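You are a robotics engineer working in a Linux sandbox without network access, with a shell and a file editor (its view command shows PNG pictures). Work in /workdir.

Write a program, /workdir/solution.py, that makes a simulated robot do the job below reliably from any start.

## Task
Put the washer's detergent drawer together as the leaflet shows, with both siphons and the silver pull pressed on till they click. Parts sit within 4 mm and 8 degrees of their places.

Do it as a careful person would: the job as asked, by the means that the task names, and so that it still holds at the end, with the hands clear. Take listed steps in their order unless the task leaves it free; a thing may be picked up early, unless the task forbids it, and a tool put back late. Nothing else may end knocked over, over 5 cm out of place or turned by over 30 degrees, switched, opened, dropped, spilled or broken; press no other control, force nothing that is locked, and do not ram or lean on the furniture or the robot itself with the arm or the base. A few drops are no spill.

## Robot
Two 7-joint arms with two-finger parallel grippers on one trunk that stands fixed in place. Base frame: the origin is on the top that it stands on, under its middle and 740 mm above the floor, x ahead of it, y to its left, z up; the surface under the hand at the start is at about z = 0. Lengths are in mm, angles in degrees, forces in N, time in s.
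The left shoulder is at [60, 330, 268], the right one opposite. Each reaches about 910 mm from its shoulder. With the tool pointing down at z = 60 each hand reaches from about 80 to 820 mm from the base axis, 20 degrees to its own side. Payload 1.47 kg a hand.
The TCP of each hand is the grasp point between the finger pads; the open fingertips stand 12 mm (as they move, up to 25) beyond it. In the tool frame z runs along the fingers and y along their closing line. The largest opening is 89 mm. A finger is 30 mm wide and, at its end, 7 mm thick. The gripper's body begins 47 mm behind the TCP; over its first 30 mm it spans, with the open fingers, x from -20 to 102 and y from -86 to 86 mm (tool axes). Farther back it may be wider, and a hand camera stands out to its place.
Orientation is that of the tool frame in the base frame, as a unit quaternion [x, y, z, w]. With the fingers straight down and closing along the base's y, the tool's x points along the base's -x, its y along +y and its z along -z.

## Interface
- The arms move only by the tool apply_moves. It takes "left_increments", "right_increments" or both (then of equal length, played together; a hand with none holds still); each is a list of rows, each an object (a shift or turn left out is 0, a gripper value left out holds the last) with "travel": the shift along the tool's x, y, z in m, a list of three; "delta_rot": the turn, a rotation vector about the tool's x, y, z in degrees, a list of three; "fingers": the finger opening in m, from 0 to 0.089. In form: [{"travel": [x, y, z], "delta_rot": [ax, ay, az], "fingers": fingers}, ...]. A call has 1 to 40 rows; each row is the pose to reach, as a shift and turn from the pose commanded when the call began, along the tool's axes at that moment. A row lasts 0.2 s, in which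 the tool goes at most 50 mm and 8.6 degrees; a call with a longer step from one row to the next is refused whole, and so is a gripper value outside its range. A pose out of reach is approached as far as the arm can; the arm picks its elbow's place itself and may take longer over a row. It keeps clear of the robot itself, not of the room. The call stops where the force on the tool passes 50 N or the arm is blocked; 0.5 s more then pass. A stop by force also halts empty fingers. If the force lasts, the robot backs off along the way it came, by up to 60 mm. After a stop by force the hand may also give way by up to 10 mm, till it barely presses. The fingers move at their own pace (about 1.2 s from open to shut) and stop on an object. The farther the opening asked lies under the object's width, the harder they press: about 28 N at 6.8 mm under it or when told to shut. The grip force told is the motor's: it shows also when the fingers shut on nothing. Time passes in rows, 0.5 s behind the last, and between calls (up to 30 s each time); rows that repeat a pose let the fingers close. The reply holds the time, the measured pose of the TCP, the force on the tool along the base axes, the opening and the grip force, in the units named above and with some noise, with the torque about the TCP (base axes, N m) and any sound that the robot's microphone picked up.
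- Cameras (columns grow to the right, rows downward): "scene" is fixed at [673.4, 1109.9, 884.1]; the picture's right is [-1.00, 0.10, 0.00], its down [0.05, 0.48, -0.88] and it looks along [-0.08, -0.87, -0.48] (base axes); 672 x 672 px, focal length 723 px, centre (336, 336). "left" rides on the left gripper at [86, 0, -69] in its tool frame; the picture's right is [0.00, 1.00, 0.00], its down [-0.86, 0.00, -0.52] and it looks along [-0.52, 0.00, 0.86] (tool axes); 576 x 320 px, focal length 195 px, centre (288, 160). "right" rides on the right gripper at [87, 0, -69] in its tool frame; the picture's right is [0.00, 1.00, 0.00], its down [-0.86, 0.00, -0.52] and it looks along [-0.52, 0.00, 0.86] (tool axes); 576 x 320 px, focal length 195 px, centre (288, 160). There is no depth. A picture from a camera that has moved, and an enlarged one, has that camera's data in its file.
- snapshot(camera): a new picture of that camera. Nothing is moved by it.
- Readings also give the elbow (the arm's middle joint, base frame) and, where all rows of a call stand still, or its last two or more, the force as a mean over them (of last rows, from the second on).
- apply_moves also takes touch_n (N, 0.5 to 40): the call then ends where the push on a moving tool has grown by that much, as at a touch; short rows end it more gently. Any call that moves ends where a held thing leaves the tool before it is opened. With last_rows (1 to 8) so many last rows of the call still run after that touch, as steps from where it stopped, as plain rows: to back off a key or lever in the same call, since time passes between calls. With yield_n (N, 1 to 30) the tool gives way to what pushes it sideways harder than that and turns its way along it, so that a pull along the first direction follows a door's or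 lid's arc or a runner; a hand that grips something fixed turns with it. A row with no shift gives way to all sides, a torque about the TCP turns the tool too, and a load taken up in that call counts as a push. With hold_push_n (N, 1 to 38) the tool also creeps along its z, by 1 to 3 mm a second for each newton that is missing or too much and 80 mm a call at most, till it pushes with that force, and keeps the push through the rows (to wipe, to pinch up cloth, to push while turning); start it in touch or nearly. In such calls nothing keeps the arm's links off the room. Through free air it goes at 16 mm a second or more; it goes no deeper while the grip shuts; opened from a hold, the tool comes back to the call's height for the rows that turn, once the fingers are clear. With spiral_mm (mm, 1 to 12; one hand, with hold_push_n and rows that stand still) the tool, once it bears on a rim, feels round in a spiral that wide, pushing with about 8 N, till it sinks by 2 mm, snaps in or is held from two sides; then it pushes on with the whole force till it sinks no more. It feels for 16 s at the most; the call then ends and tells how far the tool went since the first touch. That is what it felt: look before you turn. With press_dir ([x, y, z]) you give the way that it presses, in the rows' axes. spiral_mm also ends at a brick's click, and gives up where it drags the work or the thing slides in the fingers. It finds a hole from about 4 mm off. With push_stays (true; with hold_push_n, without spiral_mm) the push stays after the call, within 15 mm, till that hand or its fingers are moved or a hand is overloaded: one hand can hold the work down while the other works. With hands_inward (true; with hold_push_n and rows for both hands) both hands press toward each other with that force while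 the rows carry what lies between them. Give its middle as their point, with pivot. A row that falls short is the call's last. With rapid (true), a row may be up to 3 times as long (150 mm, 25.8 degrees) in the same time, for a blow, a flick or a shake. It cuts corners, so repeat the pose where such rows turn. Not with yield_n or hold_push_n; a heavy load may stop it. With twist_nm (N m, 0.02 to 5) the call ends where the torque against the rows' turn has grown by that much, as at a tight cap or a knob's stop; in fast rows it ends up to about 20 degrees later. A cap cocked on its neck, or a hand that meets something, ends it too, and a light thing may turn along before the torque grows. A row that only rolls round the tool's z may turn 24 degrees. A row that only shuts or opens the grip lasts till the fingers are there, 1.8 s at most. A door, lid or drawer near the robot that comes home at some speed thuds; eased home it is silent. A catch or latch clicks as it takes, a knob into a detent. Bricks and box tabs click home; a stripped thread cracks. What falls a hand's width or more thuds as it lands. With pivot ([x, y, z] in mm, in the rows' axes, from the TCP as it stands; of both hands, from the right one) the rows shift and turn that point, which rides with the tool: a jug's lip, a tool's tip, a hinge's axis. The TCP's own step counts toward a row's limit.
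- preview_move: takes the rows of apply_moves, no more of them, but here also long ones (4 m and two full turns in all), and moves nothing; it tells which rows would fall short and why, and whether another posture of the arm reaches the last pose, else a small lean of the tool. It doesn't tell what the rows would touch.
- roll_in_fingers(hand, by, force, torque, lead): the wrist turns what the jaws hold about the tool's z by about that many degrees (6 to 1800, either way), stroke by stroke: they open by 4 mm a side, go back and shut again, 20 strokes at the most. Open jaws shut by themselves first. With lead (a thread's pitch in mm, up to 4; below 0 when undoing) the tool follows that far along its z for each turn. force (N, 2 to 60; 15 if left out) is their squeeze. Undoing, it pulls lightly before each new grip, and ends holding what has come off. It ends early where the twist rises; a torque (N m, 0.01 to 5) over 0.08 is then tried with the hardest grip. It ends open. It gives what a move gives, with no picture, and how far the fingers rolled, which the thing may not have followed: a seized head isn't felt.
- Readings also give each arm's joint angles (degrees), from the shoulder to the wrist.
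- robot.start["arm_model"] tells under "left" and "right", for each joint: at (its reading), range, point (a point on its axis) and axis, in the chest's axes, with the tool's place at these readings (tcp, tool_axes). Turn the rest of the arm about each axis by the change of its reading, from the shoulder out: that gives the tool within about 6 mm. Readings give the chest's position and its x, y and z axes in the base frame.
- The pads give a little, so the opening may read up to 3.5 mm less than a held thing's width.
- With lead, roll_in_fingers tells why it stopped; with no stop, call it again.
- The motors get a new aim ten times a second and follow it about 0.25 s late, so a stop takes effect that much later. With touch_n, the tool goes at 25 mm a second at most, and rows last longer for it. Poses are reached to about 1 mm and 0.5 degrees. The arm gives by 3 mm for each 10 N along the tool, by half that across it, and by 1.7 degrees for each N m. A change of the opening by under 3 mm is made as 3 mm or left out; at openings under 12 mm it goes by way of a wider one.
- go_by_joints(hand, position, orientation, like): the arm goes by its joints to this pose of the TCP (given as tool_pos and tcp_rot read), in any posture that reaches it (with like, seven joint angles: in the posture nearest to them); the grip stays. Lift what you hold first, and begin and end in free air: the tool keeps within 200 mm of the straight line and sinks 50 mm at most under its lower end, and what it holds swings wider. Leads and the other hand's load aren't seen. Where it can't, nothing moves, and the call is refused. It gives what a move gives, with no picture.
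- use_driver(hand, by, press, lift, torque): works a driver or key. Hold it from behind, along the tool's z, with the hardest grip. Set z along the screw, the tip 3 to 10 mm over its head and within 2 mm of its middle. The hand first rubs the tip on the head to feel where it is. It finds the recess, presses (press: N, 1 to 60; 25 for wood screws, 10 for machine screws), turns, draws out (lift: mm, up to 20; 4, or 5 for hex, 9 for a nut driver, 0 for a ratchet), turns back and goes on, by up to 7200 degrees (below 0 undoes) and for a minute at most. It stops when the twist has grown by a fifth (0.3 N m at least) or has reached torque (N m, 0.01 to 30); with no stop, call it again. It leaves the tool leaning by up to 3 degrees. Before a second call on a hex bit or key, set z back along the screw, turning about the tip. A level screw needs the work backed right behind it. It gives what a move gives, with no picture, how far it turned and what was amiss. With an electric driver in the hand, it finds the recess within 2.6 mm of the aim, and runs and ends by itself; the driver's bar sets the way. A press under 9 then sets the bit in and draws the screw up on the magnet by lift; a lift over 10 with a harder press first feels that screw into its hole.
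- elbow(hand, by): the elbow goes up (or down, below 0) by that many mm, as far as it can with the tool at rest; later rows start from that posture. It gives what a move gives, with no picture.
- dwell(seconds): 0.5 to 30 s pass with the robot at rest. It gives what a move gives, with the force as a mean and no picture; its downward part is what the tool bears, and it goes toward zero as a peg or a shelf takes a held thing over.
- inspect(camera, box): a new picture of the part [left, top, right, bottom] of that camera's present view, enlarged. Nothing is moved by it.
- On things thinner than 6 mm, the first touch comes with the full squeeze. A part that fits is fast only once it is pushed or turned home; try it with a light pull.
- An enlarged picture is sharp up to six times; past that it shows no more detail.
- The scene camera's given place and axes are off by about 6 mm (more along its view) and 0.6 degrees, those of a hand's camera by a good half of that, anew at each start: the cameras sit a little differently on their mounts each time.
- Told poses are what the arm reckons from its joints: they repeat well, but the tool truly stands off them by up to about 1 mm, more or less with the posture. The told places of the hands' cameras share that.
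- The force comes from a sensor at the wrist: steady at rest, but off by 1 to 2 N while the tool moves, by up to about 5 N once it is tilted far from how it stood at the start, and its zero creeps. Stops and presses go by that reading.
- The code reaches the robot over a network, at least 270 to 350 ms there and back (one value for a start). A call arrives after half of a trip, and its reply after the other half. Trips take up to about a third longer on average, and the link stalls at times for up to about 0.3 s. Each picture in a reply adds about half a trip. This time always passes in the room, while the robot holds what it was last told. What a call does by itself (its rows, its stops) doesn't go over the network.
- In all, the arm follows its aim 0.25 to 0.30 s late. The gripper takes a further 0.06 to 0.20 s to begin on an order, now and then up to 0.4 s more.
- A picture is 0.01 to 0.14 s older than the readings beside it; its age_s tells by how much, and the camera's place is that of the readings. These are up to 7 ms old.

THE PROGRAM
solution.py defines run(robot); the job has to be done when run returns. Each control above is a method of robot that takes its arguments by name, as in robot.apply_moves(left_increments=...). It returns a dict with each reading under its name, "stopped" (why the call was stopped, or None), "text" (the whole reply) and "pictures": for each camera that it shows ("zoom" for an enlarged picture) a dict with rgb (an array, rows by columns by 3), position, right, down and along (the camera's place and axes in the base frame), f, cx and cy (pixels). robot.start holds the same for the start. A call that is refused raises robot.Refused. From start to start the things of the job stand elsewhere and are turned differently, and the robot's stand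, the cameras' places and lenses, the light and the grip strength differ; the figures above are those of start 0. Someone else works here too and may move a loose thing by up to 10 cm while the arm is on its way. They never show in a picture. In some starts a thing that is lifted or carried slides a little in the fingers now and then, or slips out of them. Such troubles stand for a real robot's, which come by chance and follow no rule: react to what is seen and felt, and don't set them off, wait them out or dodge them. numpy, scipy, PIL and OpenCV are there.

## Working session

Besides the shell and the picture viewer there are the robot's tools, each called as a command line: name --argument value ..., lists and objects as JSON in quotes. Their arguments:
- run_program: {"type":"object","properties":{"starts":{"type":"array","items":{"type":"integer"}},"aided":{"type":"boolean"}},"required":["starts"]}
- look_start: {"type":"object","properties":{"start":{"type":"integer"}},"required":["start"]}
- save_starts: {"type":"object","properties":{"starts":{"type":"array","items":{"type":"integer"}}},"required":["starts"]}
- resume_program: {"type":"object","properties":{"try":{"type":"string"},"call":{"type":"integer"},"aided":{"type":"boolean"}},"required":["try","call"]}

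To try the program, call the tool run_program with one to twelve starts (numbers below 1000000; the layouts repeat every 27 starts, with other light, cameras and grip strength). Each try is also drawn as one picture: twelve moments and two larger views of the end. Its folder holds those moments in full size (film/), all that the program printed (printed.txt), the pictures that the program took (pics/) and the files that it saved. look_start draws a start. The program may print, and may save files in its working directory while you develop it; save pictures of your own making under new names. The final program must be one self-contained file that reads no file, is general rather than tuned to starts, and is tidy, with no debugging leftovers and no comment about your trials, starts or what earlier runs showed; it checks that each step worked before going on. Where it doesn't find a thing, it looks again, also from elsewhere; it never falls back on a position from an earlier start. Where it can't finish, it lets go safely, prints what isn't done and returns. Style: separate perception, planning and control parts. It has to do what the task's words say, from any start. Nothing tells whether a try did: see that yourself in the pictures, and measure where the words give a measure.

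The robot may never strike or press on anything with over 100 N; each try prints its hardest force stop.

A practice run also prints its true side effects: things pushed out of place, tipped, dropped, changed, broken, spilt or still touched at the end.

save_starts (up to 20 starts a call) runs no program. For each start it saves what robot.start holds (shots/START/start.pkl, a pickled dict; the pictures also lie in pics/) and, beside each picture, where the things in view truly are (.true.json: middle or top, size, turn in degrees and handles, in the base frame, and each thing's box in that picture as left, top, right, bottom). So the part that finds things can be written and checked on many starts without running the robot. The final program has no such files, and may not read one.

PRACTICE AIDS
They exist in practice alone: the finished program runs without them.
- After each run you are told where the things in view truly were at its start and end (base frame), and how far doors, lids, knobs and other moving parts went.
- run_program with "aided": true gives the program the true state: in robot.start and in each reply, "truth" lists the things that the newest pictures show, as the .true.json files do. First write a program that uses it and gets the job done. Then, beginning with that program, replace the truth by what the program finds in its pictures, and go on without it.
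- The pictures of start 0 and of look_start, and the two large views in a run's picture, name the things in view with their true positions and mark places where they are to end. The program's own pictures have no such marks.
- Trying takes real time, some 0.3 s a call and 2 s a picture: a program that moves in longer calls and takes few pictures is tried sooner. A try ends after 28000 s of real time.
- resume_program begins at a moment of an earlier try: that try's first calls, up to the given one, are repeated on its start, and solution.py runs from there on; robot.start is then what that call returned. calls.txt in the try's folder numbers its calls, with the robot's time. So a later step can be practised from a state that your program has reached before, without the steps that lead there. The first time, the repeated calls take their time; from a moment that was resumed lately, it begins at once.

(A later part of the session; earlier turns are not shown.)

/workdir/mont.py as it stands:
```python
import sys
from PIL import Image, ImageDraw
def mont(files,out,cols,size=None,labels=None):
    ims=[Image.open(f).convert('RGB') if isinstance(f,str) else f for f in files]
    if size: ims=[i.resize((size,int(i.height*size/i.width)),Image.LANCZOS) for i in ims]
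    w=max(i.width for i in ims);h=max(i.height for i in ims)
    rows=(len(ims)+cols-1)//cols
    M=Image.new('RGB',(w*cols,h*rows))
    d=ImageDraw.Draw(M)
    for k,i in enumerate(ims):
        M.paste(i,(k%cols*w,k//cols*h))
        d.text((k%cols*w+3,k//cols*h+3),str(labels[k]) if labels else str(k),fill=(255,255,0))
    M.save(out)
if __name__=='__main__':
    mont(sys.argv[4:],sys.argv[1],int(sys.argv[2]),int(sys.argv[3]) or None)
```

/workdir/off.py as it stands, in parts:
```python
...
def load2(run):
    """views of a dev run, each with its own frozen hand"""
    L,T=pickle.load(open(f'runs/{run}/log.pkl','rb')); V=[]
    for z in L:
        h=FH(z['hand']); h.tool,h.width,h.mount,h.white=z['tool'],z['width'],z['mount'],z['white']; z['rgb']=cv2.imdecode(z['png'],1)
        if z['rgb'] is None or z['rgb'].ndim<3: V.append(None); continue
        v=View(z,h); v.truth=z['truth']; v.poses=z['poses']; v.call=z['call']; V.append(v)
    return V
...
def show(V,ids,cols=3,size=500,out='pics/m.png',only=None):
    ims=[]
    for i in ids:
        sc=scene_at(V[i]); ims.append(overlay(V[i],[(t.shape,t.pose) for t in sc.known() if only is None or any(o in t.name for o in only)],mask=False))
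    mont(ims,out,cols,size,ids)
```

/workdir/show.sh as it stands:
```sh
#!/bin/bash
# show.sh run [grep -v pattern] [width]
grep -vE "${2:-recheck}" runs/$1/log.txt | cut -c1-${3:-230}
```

```bash
cd /workdir && cat src/job.py src/scene.py
```

```text
class Job:
    """Fits the parts one after the other."""

    def __init__(self, robot):
        self.scene = Scene()
        self.arms = Arms(robot, self.scene)
        self.lookout = Lookout(self.arms, self.scene)

    def prepare(self):
        self.arms.clear_the_way()
        self.lookout.survey()

    def fit_part(self, part):
        """Looks how things stand with a part and does what that calls for, till it is fitted."""
        setbacks = collections.Counter()
        for _ in range(20):
            if part.fitted or 6 in setbacks.values():
                break
            try:
                if hand := self.arms.loaded():
                    self.carry_on(hand)
                else:
                    self.step(part)
            except Setback as setback:
                print(f"The {part.name}: {setback}.")
                setbacks[str(setback)] += 1
                self.back_off()
        if not part.fitted:
            raise Setback(f"the {part.name} won't go in")

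    def step(self, part):
        scene, lookout = self.scene, self.lookout
        views = lookout.locate(part)
        lookout.recheck(views, [thing for thing in scene.known(part) if not getattr(thing, "fitted", False)])
        hand = views[0].hand
        if np.linalg.norm(part.middle - apply(part.base.pose, part.seat)) < 120 and part.misfit()[2] < 25:
            lookout.locate(scene.shell, hand)
        if part.seated() and part.clicked == part.clicks:
            part.fitted = True
        elif part.engaged() and not part.stuck:
            self.press(part, hand)
        elif transfer := plan_transfer(self.arms.reaches(hand, part), part):
            log("plan", describe(transfer))  # dev
            self.take(part, transfer)
            if transfer.leaving:
                self.deliver(transfer.reach, transfer.leaving)
            elif not self.hand_over(transfer.reach.hand):
                self.set_down(transfer.reach.hand)
        else:
            self.drag(part, hand)

    def carry_on(self, hand):
        """Brings what a hand holds to its seat, by way of the other hand if need be; failing that, sets it down."""
        part = hand.part
        if hand.grip.mishaps >= 3:
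            return self.set_down(hand)
        if hand.grip.mishaps:
            for thing in dict.fromkeys((self.scene.shell, part.base)):
                self.lookout.locate(thing)
            self.lookout.held(hand)
        reach = self.arms.reach(hand)
        if lean(hand.grip, np.eye(4)) < 70 and (berth := plan_seating(reach, part, hand.grip)):
            self.deliver(reach, berth)
        elif not self.hand_over(hand):
            self.set_down(hand)

    def back_off(self):
        """Lifts the hands out from among the things; a part that has left the fingers is taken to lie below them."""
        for hand in self.arms.hands:
            if (part := hand.part) and not hand.pinches(hand.grip.width):
                hand.forget_load()
                fall = Terrain(self.scene.known(part)).headroom(apply(part.pose, part.shape.skin))
                part.pose = shifted(part.pose, -max(fall, 0) * Z)
            if hand.part:
                hand.grip.mishaps += 1
            lowest = apply(hand.tool, hand.skin())[:, 2].min()
            if lowest < TRAVEL_HEIGHT:
                hand.rise(TRAVEL_HEIGHT + 5 - lowest, 8)

    def take(self, part, transfer):
        """Closes the fingers on a part and lifts it."""
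        reach, grip, berth = transfer.reach, transfer.grip, transfer.taking
        hand, closing, tip = reach.hand, berth.tool[:3, 1], [fingertip(grip.width) * Z]
        top = apply(part.pose, part.shape.skin)[:, 2].max()
        lowest = apply(berth.tool, hand_skin(berth.opening, True))[:, 2].min()
        above = (top + 10 - lowest) * unit(Z - closing[2] * closing)
        self.arms.go(reach, shifted(berth.tool, above), berth.posture, berth.opening)
        self.lookout.confirm(hand, part)
        goal = part.pose @ grip.skew @ grip.hold
        part.tried.append(goal)
        hand.settle(shifted(goal, above), tip, 0.8)
        hand.slide(goal, 3, touch_n=5)
        log("down", twist_between(hand.tool, goal))  # dev
        if gap(hand.tool, goal)[0] > 2.5:
            raise Setback("the fingers met something")
        if grip.skims:
            hand.set_fingers(grip.opening(3))
            hand.rise(-10, 0.6, touch_n=3.5)
            log("skim", twist_between(hand.tool, goal), hand.force)  # dev
        slack = apply(inverse(goal), hand.tool[:3, 3]) * (1, 0, 1)
        hand.set_fingers(0)
        log("shut", hand.width, hand.force)  # dev
        if not hand.pinches(grip.width):
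            hand.set_fingers(berth.opening)
            raise Setback("the fingers missed it")
        hand.bear(part, replace(grip, hold=grip.hold @ pose(slack)))
        part.clicked = part.stuck = False
        if reason := hand.rise(45, 8):
            raise Setback(f"the lift was {reason}")
        self.lookout.held(hand)

    def hand_over(self, giver):
        """Passes the held part to the other hand in the air; tells whether there is a way to."""
        part, taker = giver.part, giver.other
        reaches = self.arms.reaches(giver, part)
        meeting = plan_handover(*reaches, part, giver.grip)
        if not meeting:
            return False
        log("meeting", meeting.giving.tool[:3, 3], meeting.giving.tool[:3, 2], meeting.waiting.tool[:3, 2], meeting.grip.width, lean(meeting.grip, np.eye(4)), meeting.cost)  # dev
        self.arms.go(reaches[0], meeting.giving.tool, meeting.giving.posture)
        giver.bear(part, replace(giver.grip, hold=self.lookout.held(giver)))
        self.arms.go_beside(taker, meeting.waiting)
        try:
            self.receive(taker, part, meeting.grip)
        finally:
            empty, berth = (giver, meeting.giving) if taker.part else (taker, meeting.waiting)
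            empty.set_fingers(berth.opening)
            empty.slide(empty.tool @ pose(-stand_off(part) * Z), 8)
        self.lookout.held(taker)
        return True

    def receive(self, taker, part, grip):
        """Closes the fingers on a part that the other hand holds out."""
        depth = fingertip(taker.width) - apply(inverse(grip.hold), part.shape.skin)[:, 2].min()
        before = grip.hold @ pose(-(depth + 8) * Z)
        if taker.slide(part.pose @ before, 5, touch_n=8):
            raise Setback("something is in the other hand's way")
        at = self.lookout.offered(taker, part)
        taker.run([twist_between(taker.tool, at @ before)] * 2)
        taker.slide(at @ grip.hold, 3, touch_n=5)
        log("over", twist_between(taker.tool, at @ grip.hold), taker.force)  # dev
        if gap(taker.tool, at @ grip.hold)[0] > 2.5:
            raise Setback("the other hand's fingers met something")
        slack = apply(inverse(at @ grip.hold), taker.tool[:3, 3]) * (1, 0, 1)
        taker.set_fingers(0)
        log("shut", taker.width, taker.force)  # dev
        if not taker.pinches(grip.width):
            raise Setback("the other hand's fingers missed it")
        taker.other.forget_load()
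        taker.bear(part, replace(grip, hold=grip.hold @ pose(slack)))

    def deliver(self, reach, berth):
        hand, part, snaps = reach.hand, reach.hand.part, reach.hand.snaps
        self.insert(reach, berth)
        part.clicked = part.clicks and hand.snaps > snaps
        if part.clicks:
            self.press(part, hand)
        elif not part.mark or len(part.tried) == 1:  # one that may have tumbled is examined anew
            self.check(part, hand)

    def let_go(self, hand, opening):
        hand.forget_load()
        hand.set_fingers(opening)
        hand.rise(45, 8)

    def set_down(self, hand):
        """Lays the held part on a board."""
        part, reach = hand.part, self.arms.reach(hand)
        berth = plan_setting_down(reach, part, hand.grip, self.scene.boards)
        if not berth:
            raise Setback("there is no place for it")
        goal = berth.goal.pose
        self.arms.go_over(reach, goal @ hand.grip.hold, berth.posture)
        hold = self.lookout.held(hand)
        hand.settle(shifted(goal, 25 * Z) @ hold, apply(inverse(hold), [part.shape.middle]), 1.5)
        hand.slide(shifted(goal, -7 * Z) @ hold, 0.8, touch_n=2.5)
        log("set down", twist_between(hand.tool @ inverse(hold), goal), hand.force)  # dev
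        self.let_go(hand, berth.opening)
        part.pose = goal

    def insert(self, reach, berth):
        """Lines a held part up over its seat by sight, lowers it in by touch and lets it go."""
        hand, part, base = reach.hand, reach.hand.part, reach.hand.part.base
        in_base = pose(part.seat, base.pose[:3, :3].T @ berth.goal.pose[:3, :3])
        foot = [(x, y, 0) for x, y in itertools.product(*zip(part.shape.low[:2], part.shape.high[:2]))]
        self.arms.go_over(reach, berth.goal.pose @ hand.grip.hold, berth.posture)
        for look in range(4):
            hold = self.lookout.held(hand)
            there = self.lookout.follow(hand, base, apply(base.pose, part.seat) + 30 * Z)
            if not there and hand.grip.mishaps < 2:  # after that it has been found anew, and is only hidden from here
                raise Setback(f"the {base.name} has moved")
            seat = base.pose @ in_base
            aim = base.pose @ shifted(in_base, (part.lead_in + 3) * Z + np.multiply(part.stand_off, look == 0)) @ hold
            miss = np.abs(apply(aim @ inverse(hold), foot) - apply(hand.tool @ inverse(hold), foot))[:, :2].max()
            hand.settle(aim, apply(inverse(hold), foot), 0.3 if look else 0.8)
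            if look and miss < 1.5:
                break

        def height():
            return (hand.tool @ inverse(hold))[2, 3] - seat[2, 3]

        if not hand.rise(-9, 0.8, touch_n=3):
            log("lead", height(), hand.force, twist_between(hand.tool @ inverse(hold), seat))  # dev
            hand.rise(berth.drop - 1 - height(), 1.2, touch_n=4)
        log("in", height(), hand.force, twist_between(hand.tool @ inverse(hold), seat))  # dev
        entered = max(berth.drop + 3.5, part.guided)
        if height() > entered and part.caps and hand.pinches(hand.grip.width):
            hand.run([STILL] * 2, hold_push_n=8, spiral_mm=3, press_dir=(-Z @ hand.tool[:3, :3]).tolist())
            log("SPIRAL", height(), twist_between(hand.tool @ inverse(hold), seat))  # dev
        if height() > entered or not hand.pinches(hand.grip.width):
            raise Setback("it doesn't find its way in")
        self.let_go(hand, berth.opening)
        part.pose = shifted(seat, max(height() - 45 - berth.drop, 0) * Z)

    def press(self, part, hand):
        """Presses a part home with the shut fingertips, harder and harder till it clicks."""
        crown = part.crown or (0, 0, part.shape.high[2])
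        seat = part.base.pose @ pose(part.seat, part.base.pose[:3, :3].T @ part.pose[:3, :3])
        way = apply(seat, crown) - apply(part.pose, crown)
        headings = yaw_of(seat) + np.arange(0, 360, 45)
        for reach in self.arms.reaches(hand, part):
            if berth := plan_poke(reach, apply(part.pose, crown), headings, (0 * Z, way[2] * Z)):
                break
        else:
            raise Setback("the fingers can't get at its top")
        hand, tip = reach.hand, [fingertip(0) * Z]
        self.arms.go(reach, shifted(berth.tool, 25 * Z), berth.posture, 0)
        at = self.lookout.glance(hand, part, (1, 1, 3, 1, 1, 1))
        if at is None:
            raise Setback("it isn't in its seat")
        berth.tool[:3, 3] += apply(at, crown) - apply(part.pose, crown)
        hand.settle(shifted(berth.tool, 10 * Z), tip, 0.8)

        def height():
            return apply(hand.tool, tip)[0, 2] - apply(seat, crown)[2]

        snaps, rest = hand.snaps, hand.force
        hand.rise(-height() - 4, 1.2, touch_n=4)
        log("touch", height(), hand.force)  # dev
        limit = 42 if part.clicks and not part.clicked else 15
        for _ in range(16):
            missing = limit - (hand.force - rest)[2]
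            if missing < 3 or hand.snaps > snaps or hand.rise(-min(2.5, missing / 5), 1.0):
                break
            log("press", height(), hand.force)  # dev
        part.clicked = part.clicks and (part.clicked or hand.snaps > snaps or (missing < 3 and height() < 2))
        part.stuck = not part.clicked if part.clicks else height() > 3.5
        hand.run([up * UPWARD for up in (4, 8, 14, 25, 40, 55)])
        part.pose = seat
        self.check(part, hand)

    def check(self, part, hand):
        """Notes the part as fitted if the pictures from where the hand is show it in its seat."""
        local = inverse(part.base.pose) @ part.pose
        if self.lookout.follow(hand, part.base, part.middle):
            part.pose = part.base.pose @ local
            at = self.lookout.glance(hand, part, (0.7, 0.7, 4, 1.5, 1.5, 1))
            if at is not None:
                part.pose = at
                part.fitted = part.seated() and part.clicked == part.clicks
        log("CHECK", part.name, part.fitted, list(part.misfit()))  # dev

    def drag(self, part, hand):
        """Presses lightly on a part that can't be taken hold of, and draws it to where there is more room."""
        for reach in self.arms.reaches(hand, part):
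            berth, way = plan_dragging(reach, part)
            if berth:
                hand = reach.hand
                self.arms.go(reach, shifted(berth.tool, 25 * Z), berth.posture, 0)
                self.lookout.confirm(hand, part)
                if not hand.rise(-30, 1.2, touch_n=3):
                    raise Setback("the fingers missed it")
                log("DRAG", way, twist_between(hand.tool, berth.tool), hand.force)  # dev
                hand.slide(shifted(hand.tool, way), 2, hold_push_n=5)
                log("dragged", twist_between(hand.tool, berth.tool), hand.force)  # dev
                hand.rise(50, 8)
                part.pose = shifted(part.pose, way)
                return
        raise Setback("it can't be taken hold of")

    def inspect(self):
        """Looks at the drawer from several sides, and closely at a part that doesn't seem to be in its seat."""
        scene, shell = self.scene, self.scene.shell
        views = self.lookout.around(shell, 210, 4)
        if self.lookout.find(shell, views, shell.middle, 20) < 0.42:
            self.lookout.locate(shell)
            views = self.lookout.around(shell, 210, 4)
        for part in scene.parts:
            others = scene.known(part)
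            part.pose = fit(part.shape, part.pose, views, (2, 2, 3, 2, 2, 2), (3, 2, 1.4, 1, 0.7, 0.5), others)
            part.fitted = support(part.shape, part.pose, views, others)[0] > 0.4 and part.seated()
            log("FINAL", part.name, part.fitted, support(part.shape, part.pose, views, others)[0], list(part.misfit()))  # dev
        for part in scene.parts:
            if not part.fitted:
                self.lookout.locate(shell, self.lookout.locate(part)[0].hand)
                part.fitted = part.seated()

    def withdraw(self):
        """Sets down what is still held and takes the hands clear."""
        for hand in self.arms.hands:
            with contextlib.suppress(Setback):
                if hand.part:
                    self.set_down(hand)
            if hand.part:
                hand.rise(-apply(hand.tool, hand.skin())[:, 2].min(), 4, touch_n=3)
                self.let_go(hand, hand.width + 10)
            with contextlib.suppress(Setback):
                self.back_off()
                self.arms.park(hand)


def run(robot):
    job = Job(robot)
    parts = job.scene.parts
    try:
        job.prepare()
        for _ in range(3):
            for part in parts:
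                job.fit_part(part)
            job.inspect()
            if all(part.fitted for part in parts):
                break
    except (Setback, robot.Refused) as trouble:
        print(f"Stopped: {trouble}.")
    job.withdraw()
    missing = [part.name for part in parts if not part.fitted]
    print(f"Not fitted: {', '.join(missing)}." if missing else "The drawer is put together.")


class Scene:
    """What is known of where the things are."""

    def __init__(self):
        self.shell, (self.leaflet, *self.boards), self.parts = drawer()

    def known(self, *but):
        """The things that have been found and aren't in a hand."""
        things = self.leaflet, *self.boards, self.shell, *(part for part in self.parts if not part.held)
        return [thing for thing in things if thing.pose is not None and thing not in but]

    def put(self, thing, at):
        """Notes a thing's pose; what is fitted to it goes along, and so does what lies on a board that was moved."""
        moved = thing in self.boards and thing.pose is not None and gap(thing.pose, at)[0] > 15
        for part in (part for part in self.known() if part in self.parts):
            local = moved and apply(inverse(thing.pose), part.middle)
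            if (part.fitted and part.base is thing) or (moved and (np.abs(local) < thing.shape.high)[:2].all()):
                self.put(part, at @ inverse(thing.pose) @ part.pose)
        thing.pose = at


def refit(shape, guess, view, play, others, axes=np.eye(3), reach=2):
    """A pose that is known to within `reach` as one more picture corrects it, and its support."""
    reaches = [r for r in (6, 6, 4, 3, 2, 2, 1.4, 1, 0.7, 0.5, 0.4) if r <= reach]
    at = fit(shape, guess, [view], play, reaches, others, axes, trust=30)
    return at, support(shape, at, [view], others, 0.4)[0]


def fit_held(part, view, hold, spot, others):
    """How a part that was pinched at a spot sits in the fingers, and its support.

    Mostly it has just sunk a little. Where that doesn't fit it may have slid, and failing that, swung far round.
    """
    tool, guess, results = view.tool, view.tool @ inverse(hold), []
    pads, down = pose(apply(guess, spot), tool[:3, :3]), -unit(tool[2, :3] * (1, 0, 1))

    def moved(x, z, by):
        return pads @ pose((x, 0, z), turn(Y, by)) @ inverse(pads) @ guess

    def consider(start, play, doubt):
        at, share = refit(part.shape, start, view, play, others, tool[:3, :3])
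        results.append((share - doubt, inverse(at) @ tool, share))

    def best():
        return max(results, key=lambda result: result[0])[1:]

    for by in (0, 3, 6, 9):
        consider(moved(by * down[0], by * down[2], 0), (1, 1, 1, 0.7, 1.2, 0.7), by / 150)
    if best()[1] < 0.55:
        for x, z, by in itertools.product((0, -4, 4, -9, 9), (0, -4, 4, 9), (0, -10, 10)):
            consider(moved(x, z, by), (3, 1, 3, 0.7, 5, 0.7), 0.12 + np.linalg.norm([x, z, by / 2]) / 200)
    if best()[1] < 0.63:
        grid = itertools.product(range(-24, 25, 3), range(-12, 16, 3), range(-98, 99, 7))
        starts = np.array([moved(*change) for change in grid])
        for start in _peaks(Probe(part, [view], others), starts, 3, range(6), 10):
            middles = apply(start, part.shape.middle), apply(guess, part.shape.middle)
            if angle(start[:3, 2], guess[:3, 2]) > 15 or np.linalg.norm(np.subtract(*middles)) > 12:
                consider(start, (3, 1, 3, 3, 8, 4), 0.22)
    return best()


def fit_hung(part, view, others):
    """The pose of a part that hangs on the shell with some play; with its support."""
    results = []
    for shift in itertools.product((0, -2.5, 2.5), (0, -1.5, 1.5, -3, 3), (0,)):
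        at, share = refit(part.shape, part.pose @ pose(shift), view, (1, 1, 0.4, 0.1, 0.1, 0.5), others)
        results.append((share - gap(at, part.pose)[0] / 25, at, share))
        if results[0][2] > 0.5:
            break
    return max(results, key=lambda result: result[0])[1:]


def fit_offered(part, view, tool, others):
    """The pose of a part that another tool holds, in whose fingers it may have slid; with its support."""
    results = []
    for slide in itertools.product((0, -4, 4, -8, 8), (0,), (0, -4, 4, -8, 8)):
        guess = shifted(part.pose, tool[:3, :3] @ slide)
        at, share = refit(part.shape, guess, view, (2.5, 2.5, 2.5, 1.5, 1.5, 1.5), others)
        results.append((share - np.linalg.norm(slide) / 80, at, share))
    return max(results, key=lambda result: result[0])[1:]


def _in_sight(view, points, others):
    seen = view.shows(points)
    for other in others:
        seen &= ~other.shape.pierced(apply(inverse(other.pose), view.camera[:3, 3]), apply(inverse(other.pose), points))
    return seen


def _ribs(flap, at, view, others):
    """How plainly three ribs show near a flap's top."""
    heights, face = np.arange(42.5, 51.5, 0.25), 2.2 * np.sign(apply(inverse(at), view.camera[:3, 3])[1])
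    points = apply(at, [(x, face, z) for z in heights for x in range(-9, 10, 3)])
    tones = _sample(view.tones, view.project(points).reshape(len(heights), -1, 2)).mean(axis=(1, 2))
    waves = (np.gradient(tones) * np.exp(2j * np.pi * heights / 3)).reshape(3, -1).sum(axis=1)
    return 12 * max((waves * np.exp(-1j * np.angle(waves.sum()))).real.min(), 0) * _in_sight(view, points, others).all()


def _rim(cup, at, view, others):
    """How much brighter than its inside the cup's rim shows, beyond what the rounded edges of its bottom do."""
    around = turn(Z, np.arange(0, 360, 10)[:, None]) @ X
    square = around / np.abs(around).max(axis=1, keepdims=True)
    rim, inside = (apply(at, square * (29 - inset, 23.5 - inset, 0) + cup.high[2] * Z) for inset in (0, 4))
    seen = _in_sight(view, rim, others) & (unit(view.camera[:3, 3] - rim) @ at[:3, 2] > 0.3)
    rim, inside = _sample(view.tones, view.project(np.stack([rim, inside]))).mean(axis=2)
    return 5 * ((rim - inside - 0.22) * seen).mean()


def _hooks(panel, at, view, others):
    """How many more of the panel's edges the picture bears out than it would by chance."""
    share, count = support(panel, at, [view], others)
    return (share - 0.3) * count / 15


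def right_way_round(part, at, views, others):
    """Of the poses that share a part's outline, the one that shows its mark best; and whether that is beyond doubt."""
    plainness, pivot, axis, spins = {"ribs": (_ribs, part.shape.middle, Y, [180]), "hooks": (_hooks, -7 * Y, Z, [180]),
                                     "rim": (_rim, part.shape.middle, X, [90, 180, 270])}[part.mark]
    guesses = [at @ pose(pivot, turn(axis, spin)) @ pose(-pivot) for spin in spins]
    ways = [at] + [fit(part.shape, guess, views, LOOSE, (1, 0.7, 0.5), others) for guess in guesses]
    scores = np.array([sum(plainness(part.shape, way, view, others) for view in views) for way in ways])
    scores += [0.3 * way[2, 2] for way in ways]
    log("mark", part.name, scores)  # dev
    return ways[scores.argmax()], (scores > scores.max() - 1).sum() == 1
```

```bash
cd /workdir && cat t91.py off.py; ls runs | tail -30; ./show.sh 042_start2024 '^$' 200 | grep -n -i -E "sieve" | head -80
```

```text
exec(open('off.py').read())
V=load2('042_start2024')
show(V,[46,47,48,113,114,115,122,123,124],3,600,only=['sieve'])
import pickle,sys,os,time,glob
import numpy as np
np.set_printoptions(precision=2,suppress=True,linewidth=220)
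for f in 'geom parts vision scene kin room grasp hand look job'.split():
    if os.path.exists(f'src/{f}.py'): exec(compile(open(f'src/{f}.py').read(),f'src/{f}.py','exec'))
class FakeRobot:
    def __init__(s,n): s.start=pickle.load(open(f'shots/{n}/start.pkl','rb'))
from PIL import Image, ImageDraw
from mont import mont
class FH:
    def __init__(s,n): s.name=n; s.mount=np.eye(4); s.white=np.float32([0.02,-0.07]); s.part=None; s.other=None
def load(run):
    log,truth=pickle.load(open(f'runs/{run}/log.pkl','rb')); H={n:FH(n) for n in ('left','right')}; V=[]
    for z in log:
        h=H[z['hand']]; h.tool,h.width=z['tool'],z['width']; z['rgb']=cv2.imdecode(z['png'],1)
        v=View(z,h); v.tag=z['tag']; v.truth=z.get('truth'); V.append(v)
    return H,V,truth
TN={'shell':'detergent drawer shell','leaflet':'detergent drawer leaflet','front panel':'drawer front panel','silver pull':'silver drawer pull'}
def tn(t): return TN.get(t.name,t.name)
def overlay(v,items,scale=1,mask=True):
    im=v.rgb.copy()
    if mask: im[~v.clear]=im[~v.clear]//2+np.uint8([0,0,100])
    im=cv2.resize(im,None,fx=scale,fy=scale,interpolation=cv2.INTER_CUBIC)
    for shape,T in items:
        if T is None: continue
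        P,t,o,outl,idx=shape.visible_edges(apply(inverse(T),v.camera[:3,3]))
        for u,ol in zip((v.project(apply(T,P))+.5)*scale-.5,outl):
            if abs(u).max()<5000: cv2.circle(im,tuple(int(x) for x in np.round(u*16)),12,(255,0,0) if ol else (0,255,255),-1,cv2.LINE_AA,4)
    return Image.fromarray(im)

def err(t,at,T):
    c=apply(at,t.shape.middle); tr=T[tn(t)]
    tilt=np.degrees(np.arccos(np.clip(at[2,2],-1,1)))
    dy=(yaw_of(at)-tr['yaw']+180/t.twins)%(360/t.twins)-180/t.twins
    return f"d={np.linalg.norm(c-tr['centre']):5.1f} dz={c[2]-tr['centre'][2]:4.1f} tilt {tilt:4.0f}/{tr['tilt']:3.0f} dyaw {dy:5.1f}"
def whiten(H,V,shell):
    for h in H.values():
        h.white=np.median(np.vstack([v.chroma()[v.silhouette(shell.shape.solids,shell.pose,0)&v.clear] for v in V if v.hand is h and v.tag.startswith('shell')]),axis=0)

def log(*a): print(*a)
def truth(*a): return ''
def load2(run):
    """views of a dev run, each with its own frozen hand"""
    L,T=pickle.load(open(f'runs/{run}/log.pkl','rb')); V=[]
    for z in L:
        h=FH(z['hand']); h.tool,h.width,h.mount,h.white=z['tool'],z['width'],z['mount'],z['white']; z['rgb']=cv2.imdecode(z['png'],1)
        if z['rgb'] is None or z['rgb'].ndim<3: V.append(None); continue
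        v=View(z,h); v.truth=z['truth']; v.poses=z['poses']; v.call=z['call']; V.append(v)
    return V
def scene_at(v):
    sc=Scene()
    for t in (sc.leaflet,*sc.boards,sc.shell,*sc.parts): t.pose=v.poses.get(t.name)
    return sc
def show(V,ids,cols=3,size=500,out='pics/m.png',only=None):
    ims=[]
    for i in ids:
        sc=scene_at(V[i]); ims.append(overlay(V[i],[(t.shape,t.pose) for t in sc.known() if only is None or any(o in t.name for o in only)],mask=False))
    mont(ims,out,cols,size,ids)
036_start1019
036_start1022
037_start1004
038_start1032
038_start1033
038_start1034
038_start1035
038_start1036
038_start1037
038_start1038
038_start1039
038_start1040
038_start1046
039_start1033
039_start1035
039_start1038
039_start1039
040_start1039
041_start1039
042_start2000
042_start2003
042_start2006
042_start2009
042_start2012
042_start2015
042_start2018
042_start2021
042_start2024
042_start2026
tmp
21:[51 v21 127s] find dark sieve 240 0.57 [1.93 1.93 1.93 1.93] |T d=[ 1.1 0.6 -2.5] tilt 2/0 dyaw 1.2
39:[102 v47 248s] MOVED dark sieve 0.32 112.50 |T d=[ 1.1 0.6 -2.5] tilt 2/0 dyaw 1.2
40:[102 v47 248s] find dark sieve 130 0.77 [2.07 2.07 2.07 2.05] |T d=[-55.1 -74.6 1.9] tilt 36/0 dyaw -79.7
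84:[153 v61 350s] recheck dark sieve 0.83 167.00 |T d=[-55.1 -74.6 1.9] tilt 36/0 dyaw -79.7
127:[204 v75 449s] recheck dark sieve 0.83 167.00 |T d=[-55.1 -74.6 1.9] tilt 36/0 dyaw -79.7
157:[245 v88 521s] recheck dark sieve 0.83 167.00 |T d=[-55.1 -74.6 1.9] tilt 36/0 dyaw -79.7
186:[281 v101 584s] MOVED dark sieve 0.12 180.00 |T d=[-55.1 -74.6 1.9] tilt 36/0 dyaw -79.7
187:[281 v101 584s] find dark sieve 130 0.46 [1.26 1.25 1.24 1.23] |T d=[-63.1 -7. -6.3] tilt 113/0 dyaw 65.0
211:[311 v109 644s] CHECKPOINT dark sieve real 1223s
212:[318 v112 656s] find dark sieve 38 0.52 [1.96 1.95 1.95 1.90] |T d=[-54.1 -53.8 -1.7] tilt 3/0 dyaw -89.5
213:[324 v115 666s] find dark sieve 170 0.49 [1.62 1.62 1.61 1.61] |T d=[-56.1 -52.6 -6.2] tilt 6/0 dyaw 89.9
214:[330 v118 680s] find dark sieve 38 0.46 [1.83 1.81 1.77 1.73] |T d=[-74.9 -49.5 -1.6] tilt 11/0 dyaw -89.7
215:[353 v127 723s] find dark sieve 280 0.31 [1.28 1.26 1.26 1.25] |T d=[55.2 94. -8.2] tilt 10/0 dyaw 0.1
216:[361 v130 751s] find dark sieve 38 0.39 [1.40 1.40 1.39 1.39] |T d=[73.9 58.6 -9.4] tilt 12/0 dyaw 0.0
217:[396 v145 816s] find dark sieve 550 0.35 [1.54 1.47 1.44 1.43] |T d=[ 48.9 519.2 -6.5] tilt 1/0 dyaw 2.7
218:[404 v148 851s] find dark sieve 38 0.60 [1.80 1.73 1.71 1.69] |T d=[ 63. 556.6 -2.7] tilt 90/0 dyaw -88.2
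219:[404 v148 851s] PRINT The dark sieve: the dark sieve isn't to be seen.
220:[413 v151 870s] find dark sieve 38 0.51 [1.72 1.70 1.70 1.69] |T d=[-86.7 -60.2 1.7] tilt 88/0 dyaw -10.5
221:[422 v154 890s] find dark sieve 170 0.74 [2.08 2.06 2.02 2.02] |T d=[-175.2 -54.7 -2.4] tilt 8/0 dyaw -88.6
222:[429 v157 906s] find dark sieve 38 0.37 [1.24 1.22 1.22 1.14] |T d=[-132.5 -59. 6. ] tilt 94/0 dyaw -26.8
223:[451 v166 949s] find dark sieve 280 0.19 [1.07 1.05 1.02 1.01] |T d=[ 50.5 583.4 -10.6] tilt 5/0 dyaw 1.9
224:[459 v169 978s] find dark sieve 38 0.40 [1.40 1.38 1.33 1.29] |T d=[-73.2 -48.3 -6.3] tilt 18/0 dyaw -86.4
225:[494 v184 1039s] find dark sieve 550 0.31 [1.52 1.40 1.26 1.26] |T d=[ 51.6 570.9 -8.9] tilt 1/0 dyaw 1.9
226:[501 v187 1070s] find dark sieve 38 0.45 [1.46 1.45 1.40 1.36] |T d=[ 68.1 548.6 2.1] tilt 67/0 dyaw 46.7
227:[501 v187 1070s] PRINT The dark sieve: the dark sieve isn't to be seen.
228:[508 v190 1083s] find dark sieve 38 0.36 [1.25 1.25 1.21 1.21] |T d=[-13.6 -61.5 -0.4] tilt 69/0 dyaw 60.2
229:[514 v193 1094s] find dark sieve 170 0.47 [1.57 1.57 1.57 1.57] |T d=[-26.7 -53.3 -6.5] tilt 7/0 dyaw -89.4
230:[520 v196 1104s] find dark sieve 38 0.49 [1.68 1.65 1.64 1.60] |T d=[-23.4 -52.5 -7.3] tilt 11/0 dyaw -89.0
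231:[542 v205 1146s] find dark sieve 280 0.32 [1.32 1.31 1.31 1.31] |T d=[54.3 81.4 -7.1] tilt 11/0 dyaw -0.4
232:[550 v208 1174s] find dark sieve 38 0.46 [1.67 1.67 1.67 1.66] |T d=[72.3 56.8 -1.6] tilt 102/0 dyaw -62.1
233:[586 v223 1245s] find dark sieve 550 0.28 [1.36 1.36 1.36 1.36] |T d=[ 50.2 488.7 -5.3] tilt 6/0 dyaw 1.8
234:[592 v226 1274s] find dark sieve 38 0.37 [1.55 1.55 1.53 1.53] |T d=[-44.2 -50.9 2.4] tilt 6/0 dyaw -89.1
235:[592 v226 1274s] PRINT The dark sieve: the dark sieve isn't to be seen.
236:[598 v229 1284s] find dark sieve 38 0.48 [1.92 1.87 1.80 1.79] |T d=[-60. -53.5 -1.6] tilt 4/0 dyaw -89.3
237:[604 v232 1295s] find dark sieve 170 0.47 [1.44 1.41 1.28 1.28] |T d=[-101.2 -51.3 -5.1] tilt 90/0 dyaw -3.8
238:[611 v235 1306s] find dark sieve 38 0.44 [1.58 1.57 1.57 1.57] |T d=[-98.2 -50.1 -6.9] tilt 92/0 dyaw -8.1
239:[633 v244 1350s] find dark sieve 280 0.30 [1.32 1.29 1.28 1.27] |T d=[ 56.4 117.1 0.8] tilt 2/0 dyaw -0.0
240:[641 v247 1380s] find dark sieve 38 0.37 [1.36 1.29 1.29 1.26] |T d=[-49.6 -48. -3.5] tilt 22/0 dyaw -85.2
241:[677 v262 1453s] find dark sieve 550 0.30 [1.51 1.44 1.38 1.35] |T d=[ 51.6 532.8 -8.6] tilt 1/0 dyaw 2.0
242:[683 v265 1482s] find dark sieve 38 0.36 [1.23 1.21 1.20 1.19] |T d=[-61.9 -60.3 -0.5] tilt 21/0 dyaw 87.2
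243:[683 v265 1482s] PRINT The dark sieve: the dark sieve isn't to be seen.
244:[690 v268 1497s] find dark sieve 38 0.49 [1.61 1.60 1.58 1.54] |T d=[-59. -45.5 -2.9] tilt 22/0 dyaw 88.2
245:[696 v271 1508s] find dark sieve 170 0.59 [1.65 1.61 1.61 1.61] |T d=[-1.8 1. 1.3] tilt 4/0 dyaw 0.5
246:[702 v274 1519s] find dark sieve 38 0.71 [2.27 2.27 2.27 2.27] |T d=[ 0.2 0.1 -1.8] tilt 1/0 dyaw 0.6
257:[708 v277 1527s] confirm dark sieve 0.75 [ 0.11 -0.1 -0.02 -0.06 -0.51 0.36] |T d=[ 0.1 0. -1.9] tilt 1/0 dyaw 1.0
271:[732 v284 1570s] glance dark sieve 0.80 [ 0.08 0.07 -2.08 0.51 -1.24 -0. ] |T d=[-0.1 -1.2 -2.8] tilt 1/0 dyaw 0.6
272:[732 v284 1570s] CHECK dark sieve True [0.53 -1.23 1.34]
410:[946 v360 1938s] FINAL dark sieve True 0.62 [0.50 -0.68 1.55]
```

```bash
cd /workdir && cat src/parts.py | sed -n 1,266p
```

```text
# ======================================================================================================================
# The things of the job
# ======================================================================================================================
SIDES = (-1, 1)
BOARD_TOP = 8
TABLE_MIDDLE = np.array([450, 0, 0])


def _both(low, high):
    return (low, high), (-low, -high)


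def _tube(outer, inner, zs, bevel):
    """The four walls of a rectangular tube, given by its outer and inner half sizes."""
    return ([Box((-outer[0], outer[0]), ys, zs, bevel) for ys in _both(inner[1], outer[1])]
            + [Box(xs, (-inner[1], inner[1]), zs, bevel) for xs in _both(inner[0], outer[0])])


def _shell():
    """Its frame: x across the lanes, y from the front wall to the posts, z up from its underside."""
    solids = _tube((85, 115), (82, 112), (0, 40), 0.3) + [Box((-82, 82), (-112, 112), (0, 4))]
    solids += [Box((x, x + 3), (-112, 112), (3, 40)) for x in (-18, 35)]
    for y, walls in ((70, (-82, -22)), (2, (-82, -22)), (-25, (38, 78))):
        solids += [Box((x, x + 4), (y + s * 2.6, y + s * 5.6), (3, 38), 0.5) for x in walls for s in SIDES]
    solids += [Box((-15, 35), (y - 1.5, y + 1.5), (27, 40), 0.5) for y in (-102.8, -13.2)]
    solids += [Box((x, x + 4), (-101.3, -14.7), (3, 33)) for x in (-15, 31)]
    solids += [Box((-70, -30), (y - 1.5, y + 1.5), (3, 12), 0.5) for y in (-85.3, -30.7)]
    for x, y, r in ((10, 78, 5), (60, 55, 7)):
        solids += [Rod(x, y, r, (8, 35), 1.5), Rod(x, y, r + 3.5, (3, 8))]
    return Shape(solids + [Box((3, 17), (23, 27), (3, 32), 0.8)], pale=True)


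def _board(half_width, rails):
    """A wooden board with rails, each given as middle, half length, half thickness and top."""
    return Shape([Box((-half_width, half_width), (-130, 130), (0, BOARD_TOP))]
                 + [Box((x - a, x + a), (y - b, y + b), (BOARD_TOP, top)) for x, y, a, b, top in rails], 6.0)


def _leaflet():
    sheet = Box((-210, 210), (0, 3), (0, 301), at=pose((0, -98, 4), turn(X, -30)))
    return Shape([sheet, Box((-210, 210), (-95, 96), (0, 2))], 8.0)


def _siphon(radius):
    return Shape([Rod(0, 0, radius, (0, 38), 0.2), Rod(0, 0, radius + 1.8, (38, 48), 1.2)], 2.0)


def _flap(half_width):
    return Shape([Box((-half_width, half_width), (-1.9, 1.9), (0, 53.6), 0.8)], 2.5)


def _sieve():
    frame = [Box(xs, (-1.9, 1.9), (0, 53.6), 0.6) for xs in _both(24, 31)]
    frame += [Box((-25, 25), (-1.9, 1.9), zs, 0.6) for zs in ((0, 4.5), (38, 53.6))]
    slats = [((x, s * 0.6, z), Z, s * Y) for x in range(-20, 21, 8) for z in (7, 16, 25, 34) for s in SIDES]
    return Shape(frame + [Box((-25, 25), (-0.5, 0.5), (4, 39))], 2.5, stripes=slats)


def _catch():
    return Shape(_tube((10.6, 5.75), (7.6, 2.75), (0, 36), 0.3) + [Box((-13, 13), (-8, 8), (36, 48), 2.2)], 2.0)


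def _cup():
    return Shape(_tube((30.5, 25), (27.5, 22), (4, 48), (1, 1, 4.3)) + [Box((-30.5, 30.5), (-25, 25), (0, 9), 4.3)])


def _cover():
    return Shape([Box((-24.3, 24.3), (-42.5, 42.5), (0, 4)), Box((-3, 3), (-16, 16), (4, 22), 1.0)], 2.5)


def _panel():
    """Its back face lies in y = 0, with the hooks behind it."""
    solids = [Box((-95, 95), (-14, 0), (0, 58), 1.0)]
    solids += [Box(xs, (-14, 0), (55, 70), 1.0) for xs in _both(50.2, 95)]
    for xs in _both(61, 81):
        solids += [Box(xs, (0, 7.7), (40, 45), 0.5), Box(xs, (4.2, 7.7), (20, 41), 0.5)]
    return Shape(solids, pale=True)


def _pull():
    """A channel that opens downward, with its lip toward -y."""
    legs = [Box((-49, 49), ys, (0, 12)) for ys in _both(7.8, 10.8)]
    return Shape(legs + [Box((-49, 49), (-10.8, 10.8), (10, 22), 1.5), Box((-40, 40), (-20.8, -9), (17, 22), 1.5)], 2.5)


@dataclass(eq=False)
class Pinch:
    """Two opposite faces to hold a part by: a spot midway between them, their normal and their distance."""
    spot: tuple
    axis: np.ndarray
    width: float
    cost: float = 0.0
    depths: tuple = (2, 4, 6)  # how far the fingertips may go past the spot


@dataclass(eq=False)
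class Thing:
    name: str
    shape: Shape
    colour: str
    rests: tuple = (np.eye(3),)  # the ways that it can lie, the handiest first
    twins: int = 1  # it looks the same at so many turns about its z
    pose: np.ndarray = None
    tried: list = field(default_factory=list)  # the tool poses at which it was to be taken so far
    ghosts: list = field(default_factory=list)  # where it seemed to be from afar, but wasn't seen from close by

    @property
    def middle(self):
        return apply(self.pose, self.shape.middle)

    @property
    def carried(self):
        return bool(self.tried)

    def eased(self, at):
        """The rotation of a pose, eased into the nearest way that the thing can lie."""
        spins = np.linspace(0, 360, self.twins if self.twins < 3 else 120, endpoint=False)
        ups = [at[:3, :3] @ turn(Z, spin) @ rest[2] for rest in self.rests for spin in spins]
        up = max(ups, key=lambda v: v[2])
        return turn(unit(cross(up, Z)), angle(up, Z)) @ at[:3, :3]


@dataclass(eq=False)
class Part(Thing):
    pinches: list = field(default_factory=list)
    board: Thing = None  # on or near which it is laid out
    base: Thing = None  # what it is fitted to
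    seat: tuple = (0, 0, 0)  # in the frame of its base
    lead_in: float = 0.0  # how far over its seat it begins to engage
    guided: float = 12.0  # how far over its seat it can no longer miss it
    stand_off: tuple = (0, 0, 0)  # where it passes beside its seat on the way down to there
    crown: tuple = None  # where to press it, if not on the middle of its top
    caps: bool = False  # it goes over a post or an edge, which it can feel for
    clicks: bool = False
    mark: str = None  # the detail that tells which way round it is, where its outline doesn't
    held: bool = False
    stuck: bool = False
    clicked: bool = False
    fitted: bool = False

    def misfit(self, at=None):
        """How far it is, or would be at a pose, from its seat: aside, above, and in its turn."""
        local = inverse(self.base.pose) @ (self.pose if at is None else at)
        x, y, z = apply(local, self.shape.middle) - self.shape.middle - self.seat
        spins = [0, 180][:self.twins] if self.twins < 3 else [yaw_of(local)]
        return np.hypot(x, y), z, min(gap(local, pose(rot=turn(Z, spin)))[1] for spin in spins)

    def seated(self):
        aside, above, by = self.misfit()
        return aside < 2.9 and abs(above) < 2.8 and by < 5

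    def engaged(self, at=None):
        aside, above, by = self.misfit(at)
        return aside < 4 and -4 < above < max(self.lead_in - 2, 6) and by < 10


def drawer():
    """The shell, the things that stand around it, and the parts in the order of the leaflet."""
    up, lying, over = np.eye(3), turn(X, 90), turn(X, 180)

    def siphon(colour, radius, seat):
        pinches = [Pinch((0, 0, 42), X, 2 * radius + 3.6, 0, (3, 5, 7))]
        pinches += [Pinch((0, 0, z), X, 2 * radius, 2, (3, 5, 7)) for z in (21, 9)] + [Pinch((0, 0, 24), Z, 48, 6)]
        return Part(f"{colour} siphon", _siphon(radius), colour, (up, turn(X, 87), over), 24,
                    pinches=pinches, seat=seat, lead_in=27, guided=20, caps=True, clicks=True)

    def flap(name, colour, shape, seat):
        half = shape.high[0]
        pinches = [Pinch((0, 0, 46), Y, 3.8), Pinch((0, 0, 26.8), Z, 53.6, 6, (0, 3, 6))]
        pinches += [Pinch((s * (half - 8), 0, z), Y, 3.8, 4) for s in SIDES for z in (46, 8)]
        pinches += [Pinch((0, 0, z), X, 2 * half, cost, (0, 3, 6)) for z, cost in ((45, 5), (27, 6), (9, 7))]
        return Part(name, shape, colour, (up, lying, turn(Y, 90)), 2, pinches=pinches, seat=seat, lead_in=36,
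                    mark="ribs")

    catch_pinches = [Pinch((x, 0, 42), Y, 16, abs(x) / 4) for x in (0, -8, 8)]
    catch_pinches += [Pinch((0, y, 42), X, 26, 1 + abs(y) / 2) for y in (0, -4, 4)]
    catch_pinches += [Pinch((0, 0, z), axis, width, 5) for z in (20, 8) for axis, width in ((X, 21.2), (Y, 11.5))]
    catch_pinches += [Pinch((x, 0, 24), Z, 48, 7) for x in (0, -6, 6)]
    cup_pinches = [Pinch((0, 0, z), axis, width, cost + 4 * (z < 40)) for z in (40, 12)
                   for axis, width, cost in ((Y, 50, 0), (X, 61, 1))]
    cup_pinches += [Pinch((0, s * 23.5, 41), Y, 3, 3) for s in SIDES] + [Pinch((s * 29, 0, 41), X, 3, 4) for s in SIDES]
    panel_pinches = [Pinch((x, -7, 50), Y, 14, abs(x) / 12) for x in (0, -25, 25)]
    panel_pinches += [Pinch((s * 72.6, -7, 64), X, 44.8, 7, (-4, -2, 0, 3)) for s in SIDES]
    panel_pinches += [Pinch((x, -7, 29), Z, 58, 6 + abs(x) / 12) for x in (0, -25, 25)]
    panel_pinches += [Pinch((s * 72, -7, 35), Z, 70, 12) for s in SIDES]
    pull_pinches = [Pinch((0, -5, 19.5), Y, 31.6, 0, (6, 9, 12)), Pinch((0, -17.5, 19.5), X, 80, 12, (1, 2.5, 4))]
    for x in (0, -36, 36):
        pull_pinches += [Pinch((x, y, 11), Z, 22, cost + abs(x) / 100) for y, cost in ((-6, 1), (7, 3))]
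        pull_pinches += [Pinch((x, 0, 5), Y, 21.6, 2 + abs(x) / 100)]
    parts = [
        siphon("pink", 10.8, (60, 55, 8)),
        siphon("blue", 8.8, (10, 78, 8)),
        Part("release catch", _catch(), "green", (up, turn(X, 87), turn(Y, 86), over), 2, seat=(10, 25, 4), lead_in=28,
             pinches=catch_pinches, caps=True),
        flap("orange flap", "orange", _flap(21), (60, -25, 4)),
        flap("teal flap", "teal", _flap(31), (-50, 2, 4)),
        flap("dark sieve", "dark", _sieve(), (-50, 70, 4)),
        Part("slotted cover", _cover(), "yellow", (up, turn(Y, 25), turn(Y, 138)), 2, seat=(10, -58, 33),
             lead_in=7, guided=3,
             pinches=[Pinch((0, 0, 16), X, 6), Pinch((0, 0, 13), Y, 32, 4), Pinch((0, 0, 2), X, 48.6, 8),
                      *(Pinch((x, 0, 2), Y, 85, 9) for x in (0, -15, 15))]),
        Part("gel cup", _cup(), "purple", (up, lying, turn(Y, 90), over), 2, seat=(-50, -58, 4), lead_in=36,
             pinches=cup_pinches, mark="rim"),
        Part("front panel", _panel(), "white", (up, lying, turn(X, -90)), seat=(0, -114.9, 1), lead_in=20,
             stand_off=(0, -3.5, 0), crown=(0, -7, 58), pinches=panel_pinches, mark="hooks"),
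        Part("silver pull", _pull(), "silver", (up, turn(X, -90), turn(X, 55), over), seat=(0, -7, 48), lead_in=22,
             guided=6, pinches=pull_pinches, caps=True, clicks=True)]
    insert_rails = [(-50, -85 + s * 4.5, 15, 2, 22) for s in SIDES] + [(50, y, 25, 3, 16) for y in (50, 100)]
    panel_rails = [(x, -75 + s * 4.5, 20, 2, 22) for x in (-50, 50) for s in SIDES]
    panel_rails += [(0, y, 50, 2.5, 22) for y in (85, 105)]
    around = [Thing("leaflet", _leaflet(), "white"), Thing("insert board", _board(100, insert_rails), "wood"),
              Thing("panel board", _board(105, panel_rails), "wood")]
    shell = Thing("shell", _shell(), "white")
    for part in parts:
        part.board = around[2 if part.colour in ("teal", "dark", "white", "silver") else 1]
        part.base = parts[-2] if part is parts[-1] else shell
    return shell, around, parts


CAMERA = pose((86.65, 0, -69), turn(Y, -31.15) @ turn(Z, 90))
FULL_OPENING = 89.0
NARROW = 14  # the opening at which the fingers hide least


def fingertip(width):
    """How far the fingertips stand beyond the tool point at this opening."""
    return 24.6 - 55 + np.sqrt(55 ** 2 - (width / 2 - 9.5) ** 2)


def finger_solids(width):
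    half, tip, solids = width / 2, fingertip(width), []
    for x, y0, y1, z0, z1 in ((15, 0, 7, 0, 39), (7.5, 6, 12, 9, 40), (13, 2, 17, 39, 54), (13, -4, 45, 54, 82)):
        solids += [Box((-x, x), ys, (tip - z1, tip - z0)) for ys in _both(half + y0, half + y1)]
    return solids


def finger_links(width):
    """What else of the gripper shows in its own camera."""
    half, tip = width / 2, fingertip(width)
    links = [Box((-11, 11), ys, (max(tip - 70, -50), tip - 45)) for ys in _both(half - 4, half + 36)]
    return links + [Box((10, 31), (-55, 55), (-50, -45))]


@functools.cache
def gripper_shape(width):
    return Shape(finger_solids(width)[:6] + finger_links(width))


def hand_solids(width):
    """The gripper, its camera and the wrist, in the tool frame."""
    return finger_solids(width) + [
        Box((-23, 31), (-55, 55), (-150, -45)), Box((-62, -23), (-21, 21), (-129, -76)),
        Box((69, 116), (-19, 19), (-104, -60)), Box((31, 90), (-15, 15), (-128, -84)), Rod(0, 0, 48, (-260, -140))]


@functools.cache
def hand_shape(width):
    return Shape(hand_solids(width))


@functools.cache
def hand_skin(width, tips_only=False):
    solids = hand_solids(width)[:4 if tips_only else None]
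    return np.vstack([solid.skin(4.0 if k < 4 else 10.0) for k, solid in enumerate(solids)])
```

```bash
cd /workdir && export OMP_NUM_THREADS=1 OPENBLAS_NUM_THREADS=1 && cat > t92.py <<'E'
exec(open('off.py').read())
V=load2('042_start2024')
show(V,list(range(119,128)),3,600)
E
python t92.py; cat t24b.py; cat t58b.py
```

```text
import sys
src=open('off.py').read()
exec(src.replace("src/",sys.argv[1]+"/"))
for run in sorted(glob.glob('runs/017_start*'))[int(sys.argv[2])::2]:
    V=load2(run[5:]); k=[i for i,v in enumerate(V) if v and 'gel cup' in v.poses][0]
    views=[v for v in V[9:k] if v and v.f<300 and 'leaflet' in v.poses]
    for v in views:
        w=[w for w in V[k:] if w.hand.name==v.hand.name][0]; v.hand.mount,v.hand.white=w.hand.mount,w.hand.white
    sc=scene_at(V[k]); out=[]; t0=time.time()
    for p in sc.parts: p.pose=None
    for p in sorted(sc.parts,key=lambda p:(p.colour in COLOURLESS,p.colour!="white")):
        at,sh=search(p,views,p.board.middle,240,sc.known(),(4,)); p.pose=at
        d=np.linalg.norm(p.middle-V[k].truth[tn(p)]['centre']); dt=abs(angle(at[:3,2],Z)-V[k].truth[tn(p)]['tilt'])
        out.append(f"{p.colour[:3]}{sh:.2f}"+(f"!{d:.0f}/{dt:.0f}" if d>5 or dt>10 else ''))
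    print(run[9:],*out,round(time.time()-t0),flush=True)
import os
exec(open("off.py").read().replace("src/",os.environ.get("SRC","src")+"/"))
def build(c):
    V=[]
    for z in c['views']:
        h=FH(z['hand']); h.tool,h.width,h.mount,h.white=z['tool'],z['width'],z['mount'],z['white']; z['rgb']=cv2.imdecode(z['png'],1); v=View(z,h); v.poses=z['poses']; V.append(v)
    sc=scene_at(V[-1]); p=next(p for p in sc.parts if p.name==c['name']); p.tried=[np.eye(4)]
    return V,sc,p
if __name__=='__main__':
  cases=[c for c in pickle.load(open('sets/fallen.pkl','rb')) if sys.argv[1] in c['name'] and str(c['rad']) in sys.argv[2].split(',')]
  for c in cases[int(sys.argv[3])::2] if len(sys.argv)>3 else cases:
    V,sc,p=build(c); tm=apply(c['true'],p.shape.middle); rad=c['rad']; centre=p.middle if rad<200 else [t.middle for t in (*sc.boards,sc.shell)]
    if rad<200 and np.linalg.norm((tm-p.middle)[:2])>rad: continue
    t0=time.time(); at,sh=search(p,V,centre,rad,sc.known(p),(4,40) if rad<200 else (4,),[p.pose]); t1=time.time()-t0
    pr=Probe(p,V,sc.known(p)); tt=fit(p.shape,c['true'],V,LOOSE,(1,0.7,0.5),sc.known(p)); s,n=support(p.shape,tt,V,sc.known(p))
    err=np.linalg.norm(apply(at,p.shape.middle)-tm); blur=float(np.clip(p.shape.radius/7,4,14))
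    print(c['run'],c['name'],rad,c['ids'][0],'OK ' if err<6 else 'BAD',f"share {sh:.2f} rank {DEBUG[0][0]:.2f} tilt {angle(at[:3,2],Z):.0f} probe {pr.scores(at[None],1.5)[0]:.2f}/{pr.scores(at[None],blur)[0]:.2f} | true tilt {angle(tt[:3,2],Z):.0f} z {tm[2]:.0f} share {s:.2f} n {n:.0f} probe {pr.scores(tt[None],1.5)[0]:.2f}/{pr.scores(tt[None],blur)[0]:.2f} rank {(s+pr.scores(tt[None],1.5)[0])*(n+1)**.1:.2f} {t1:.0f}s",flush=True)
```

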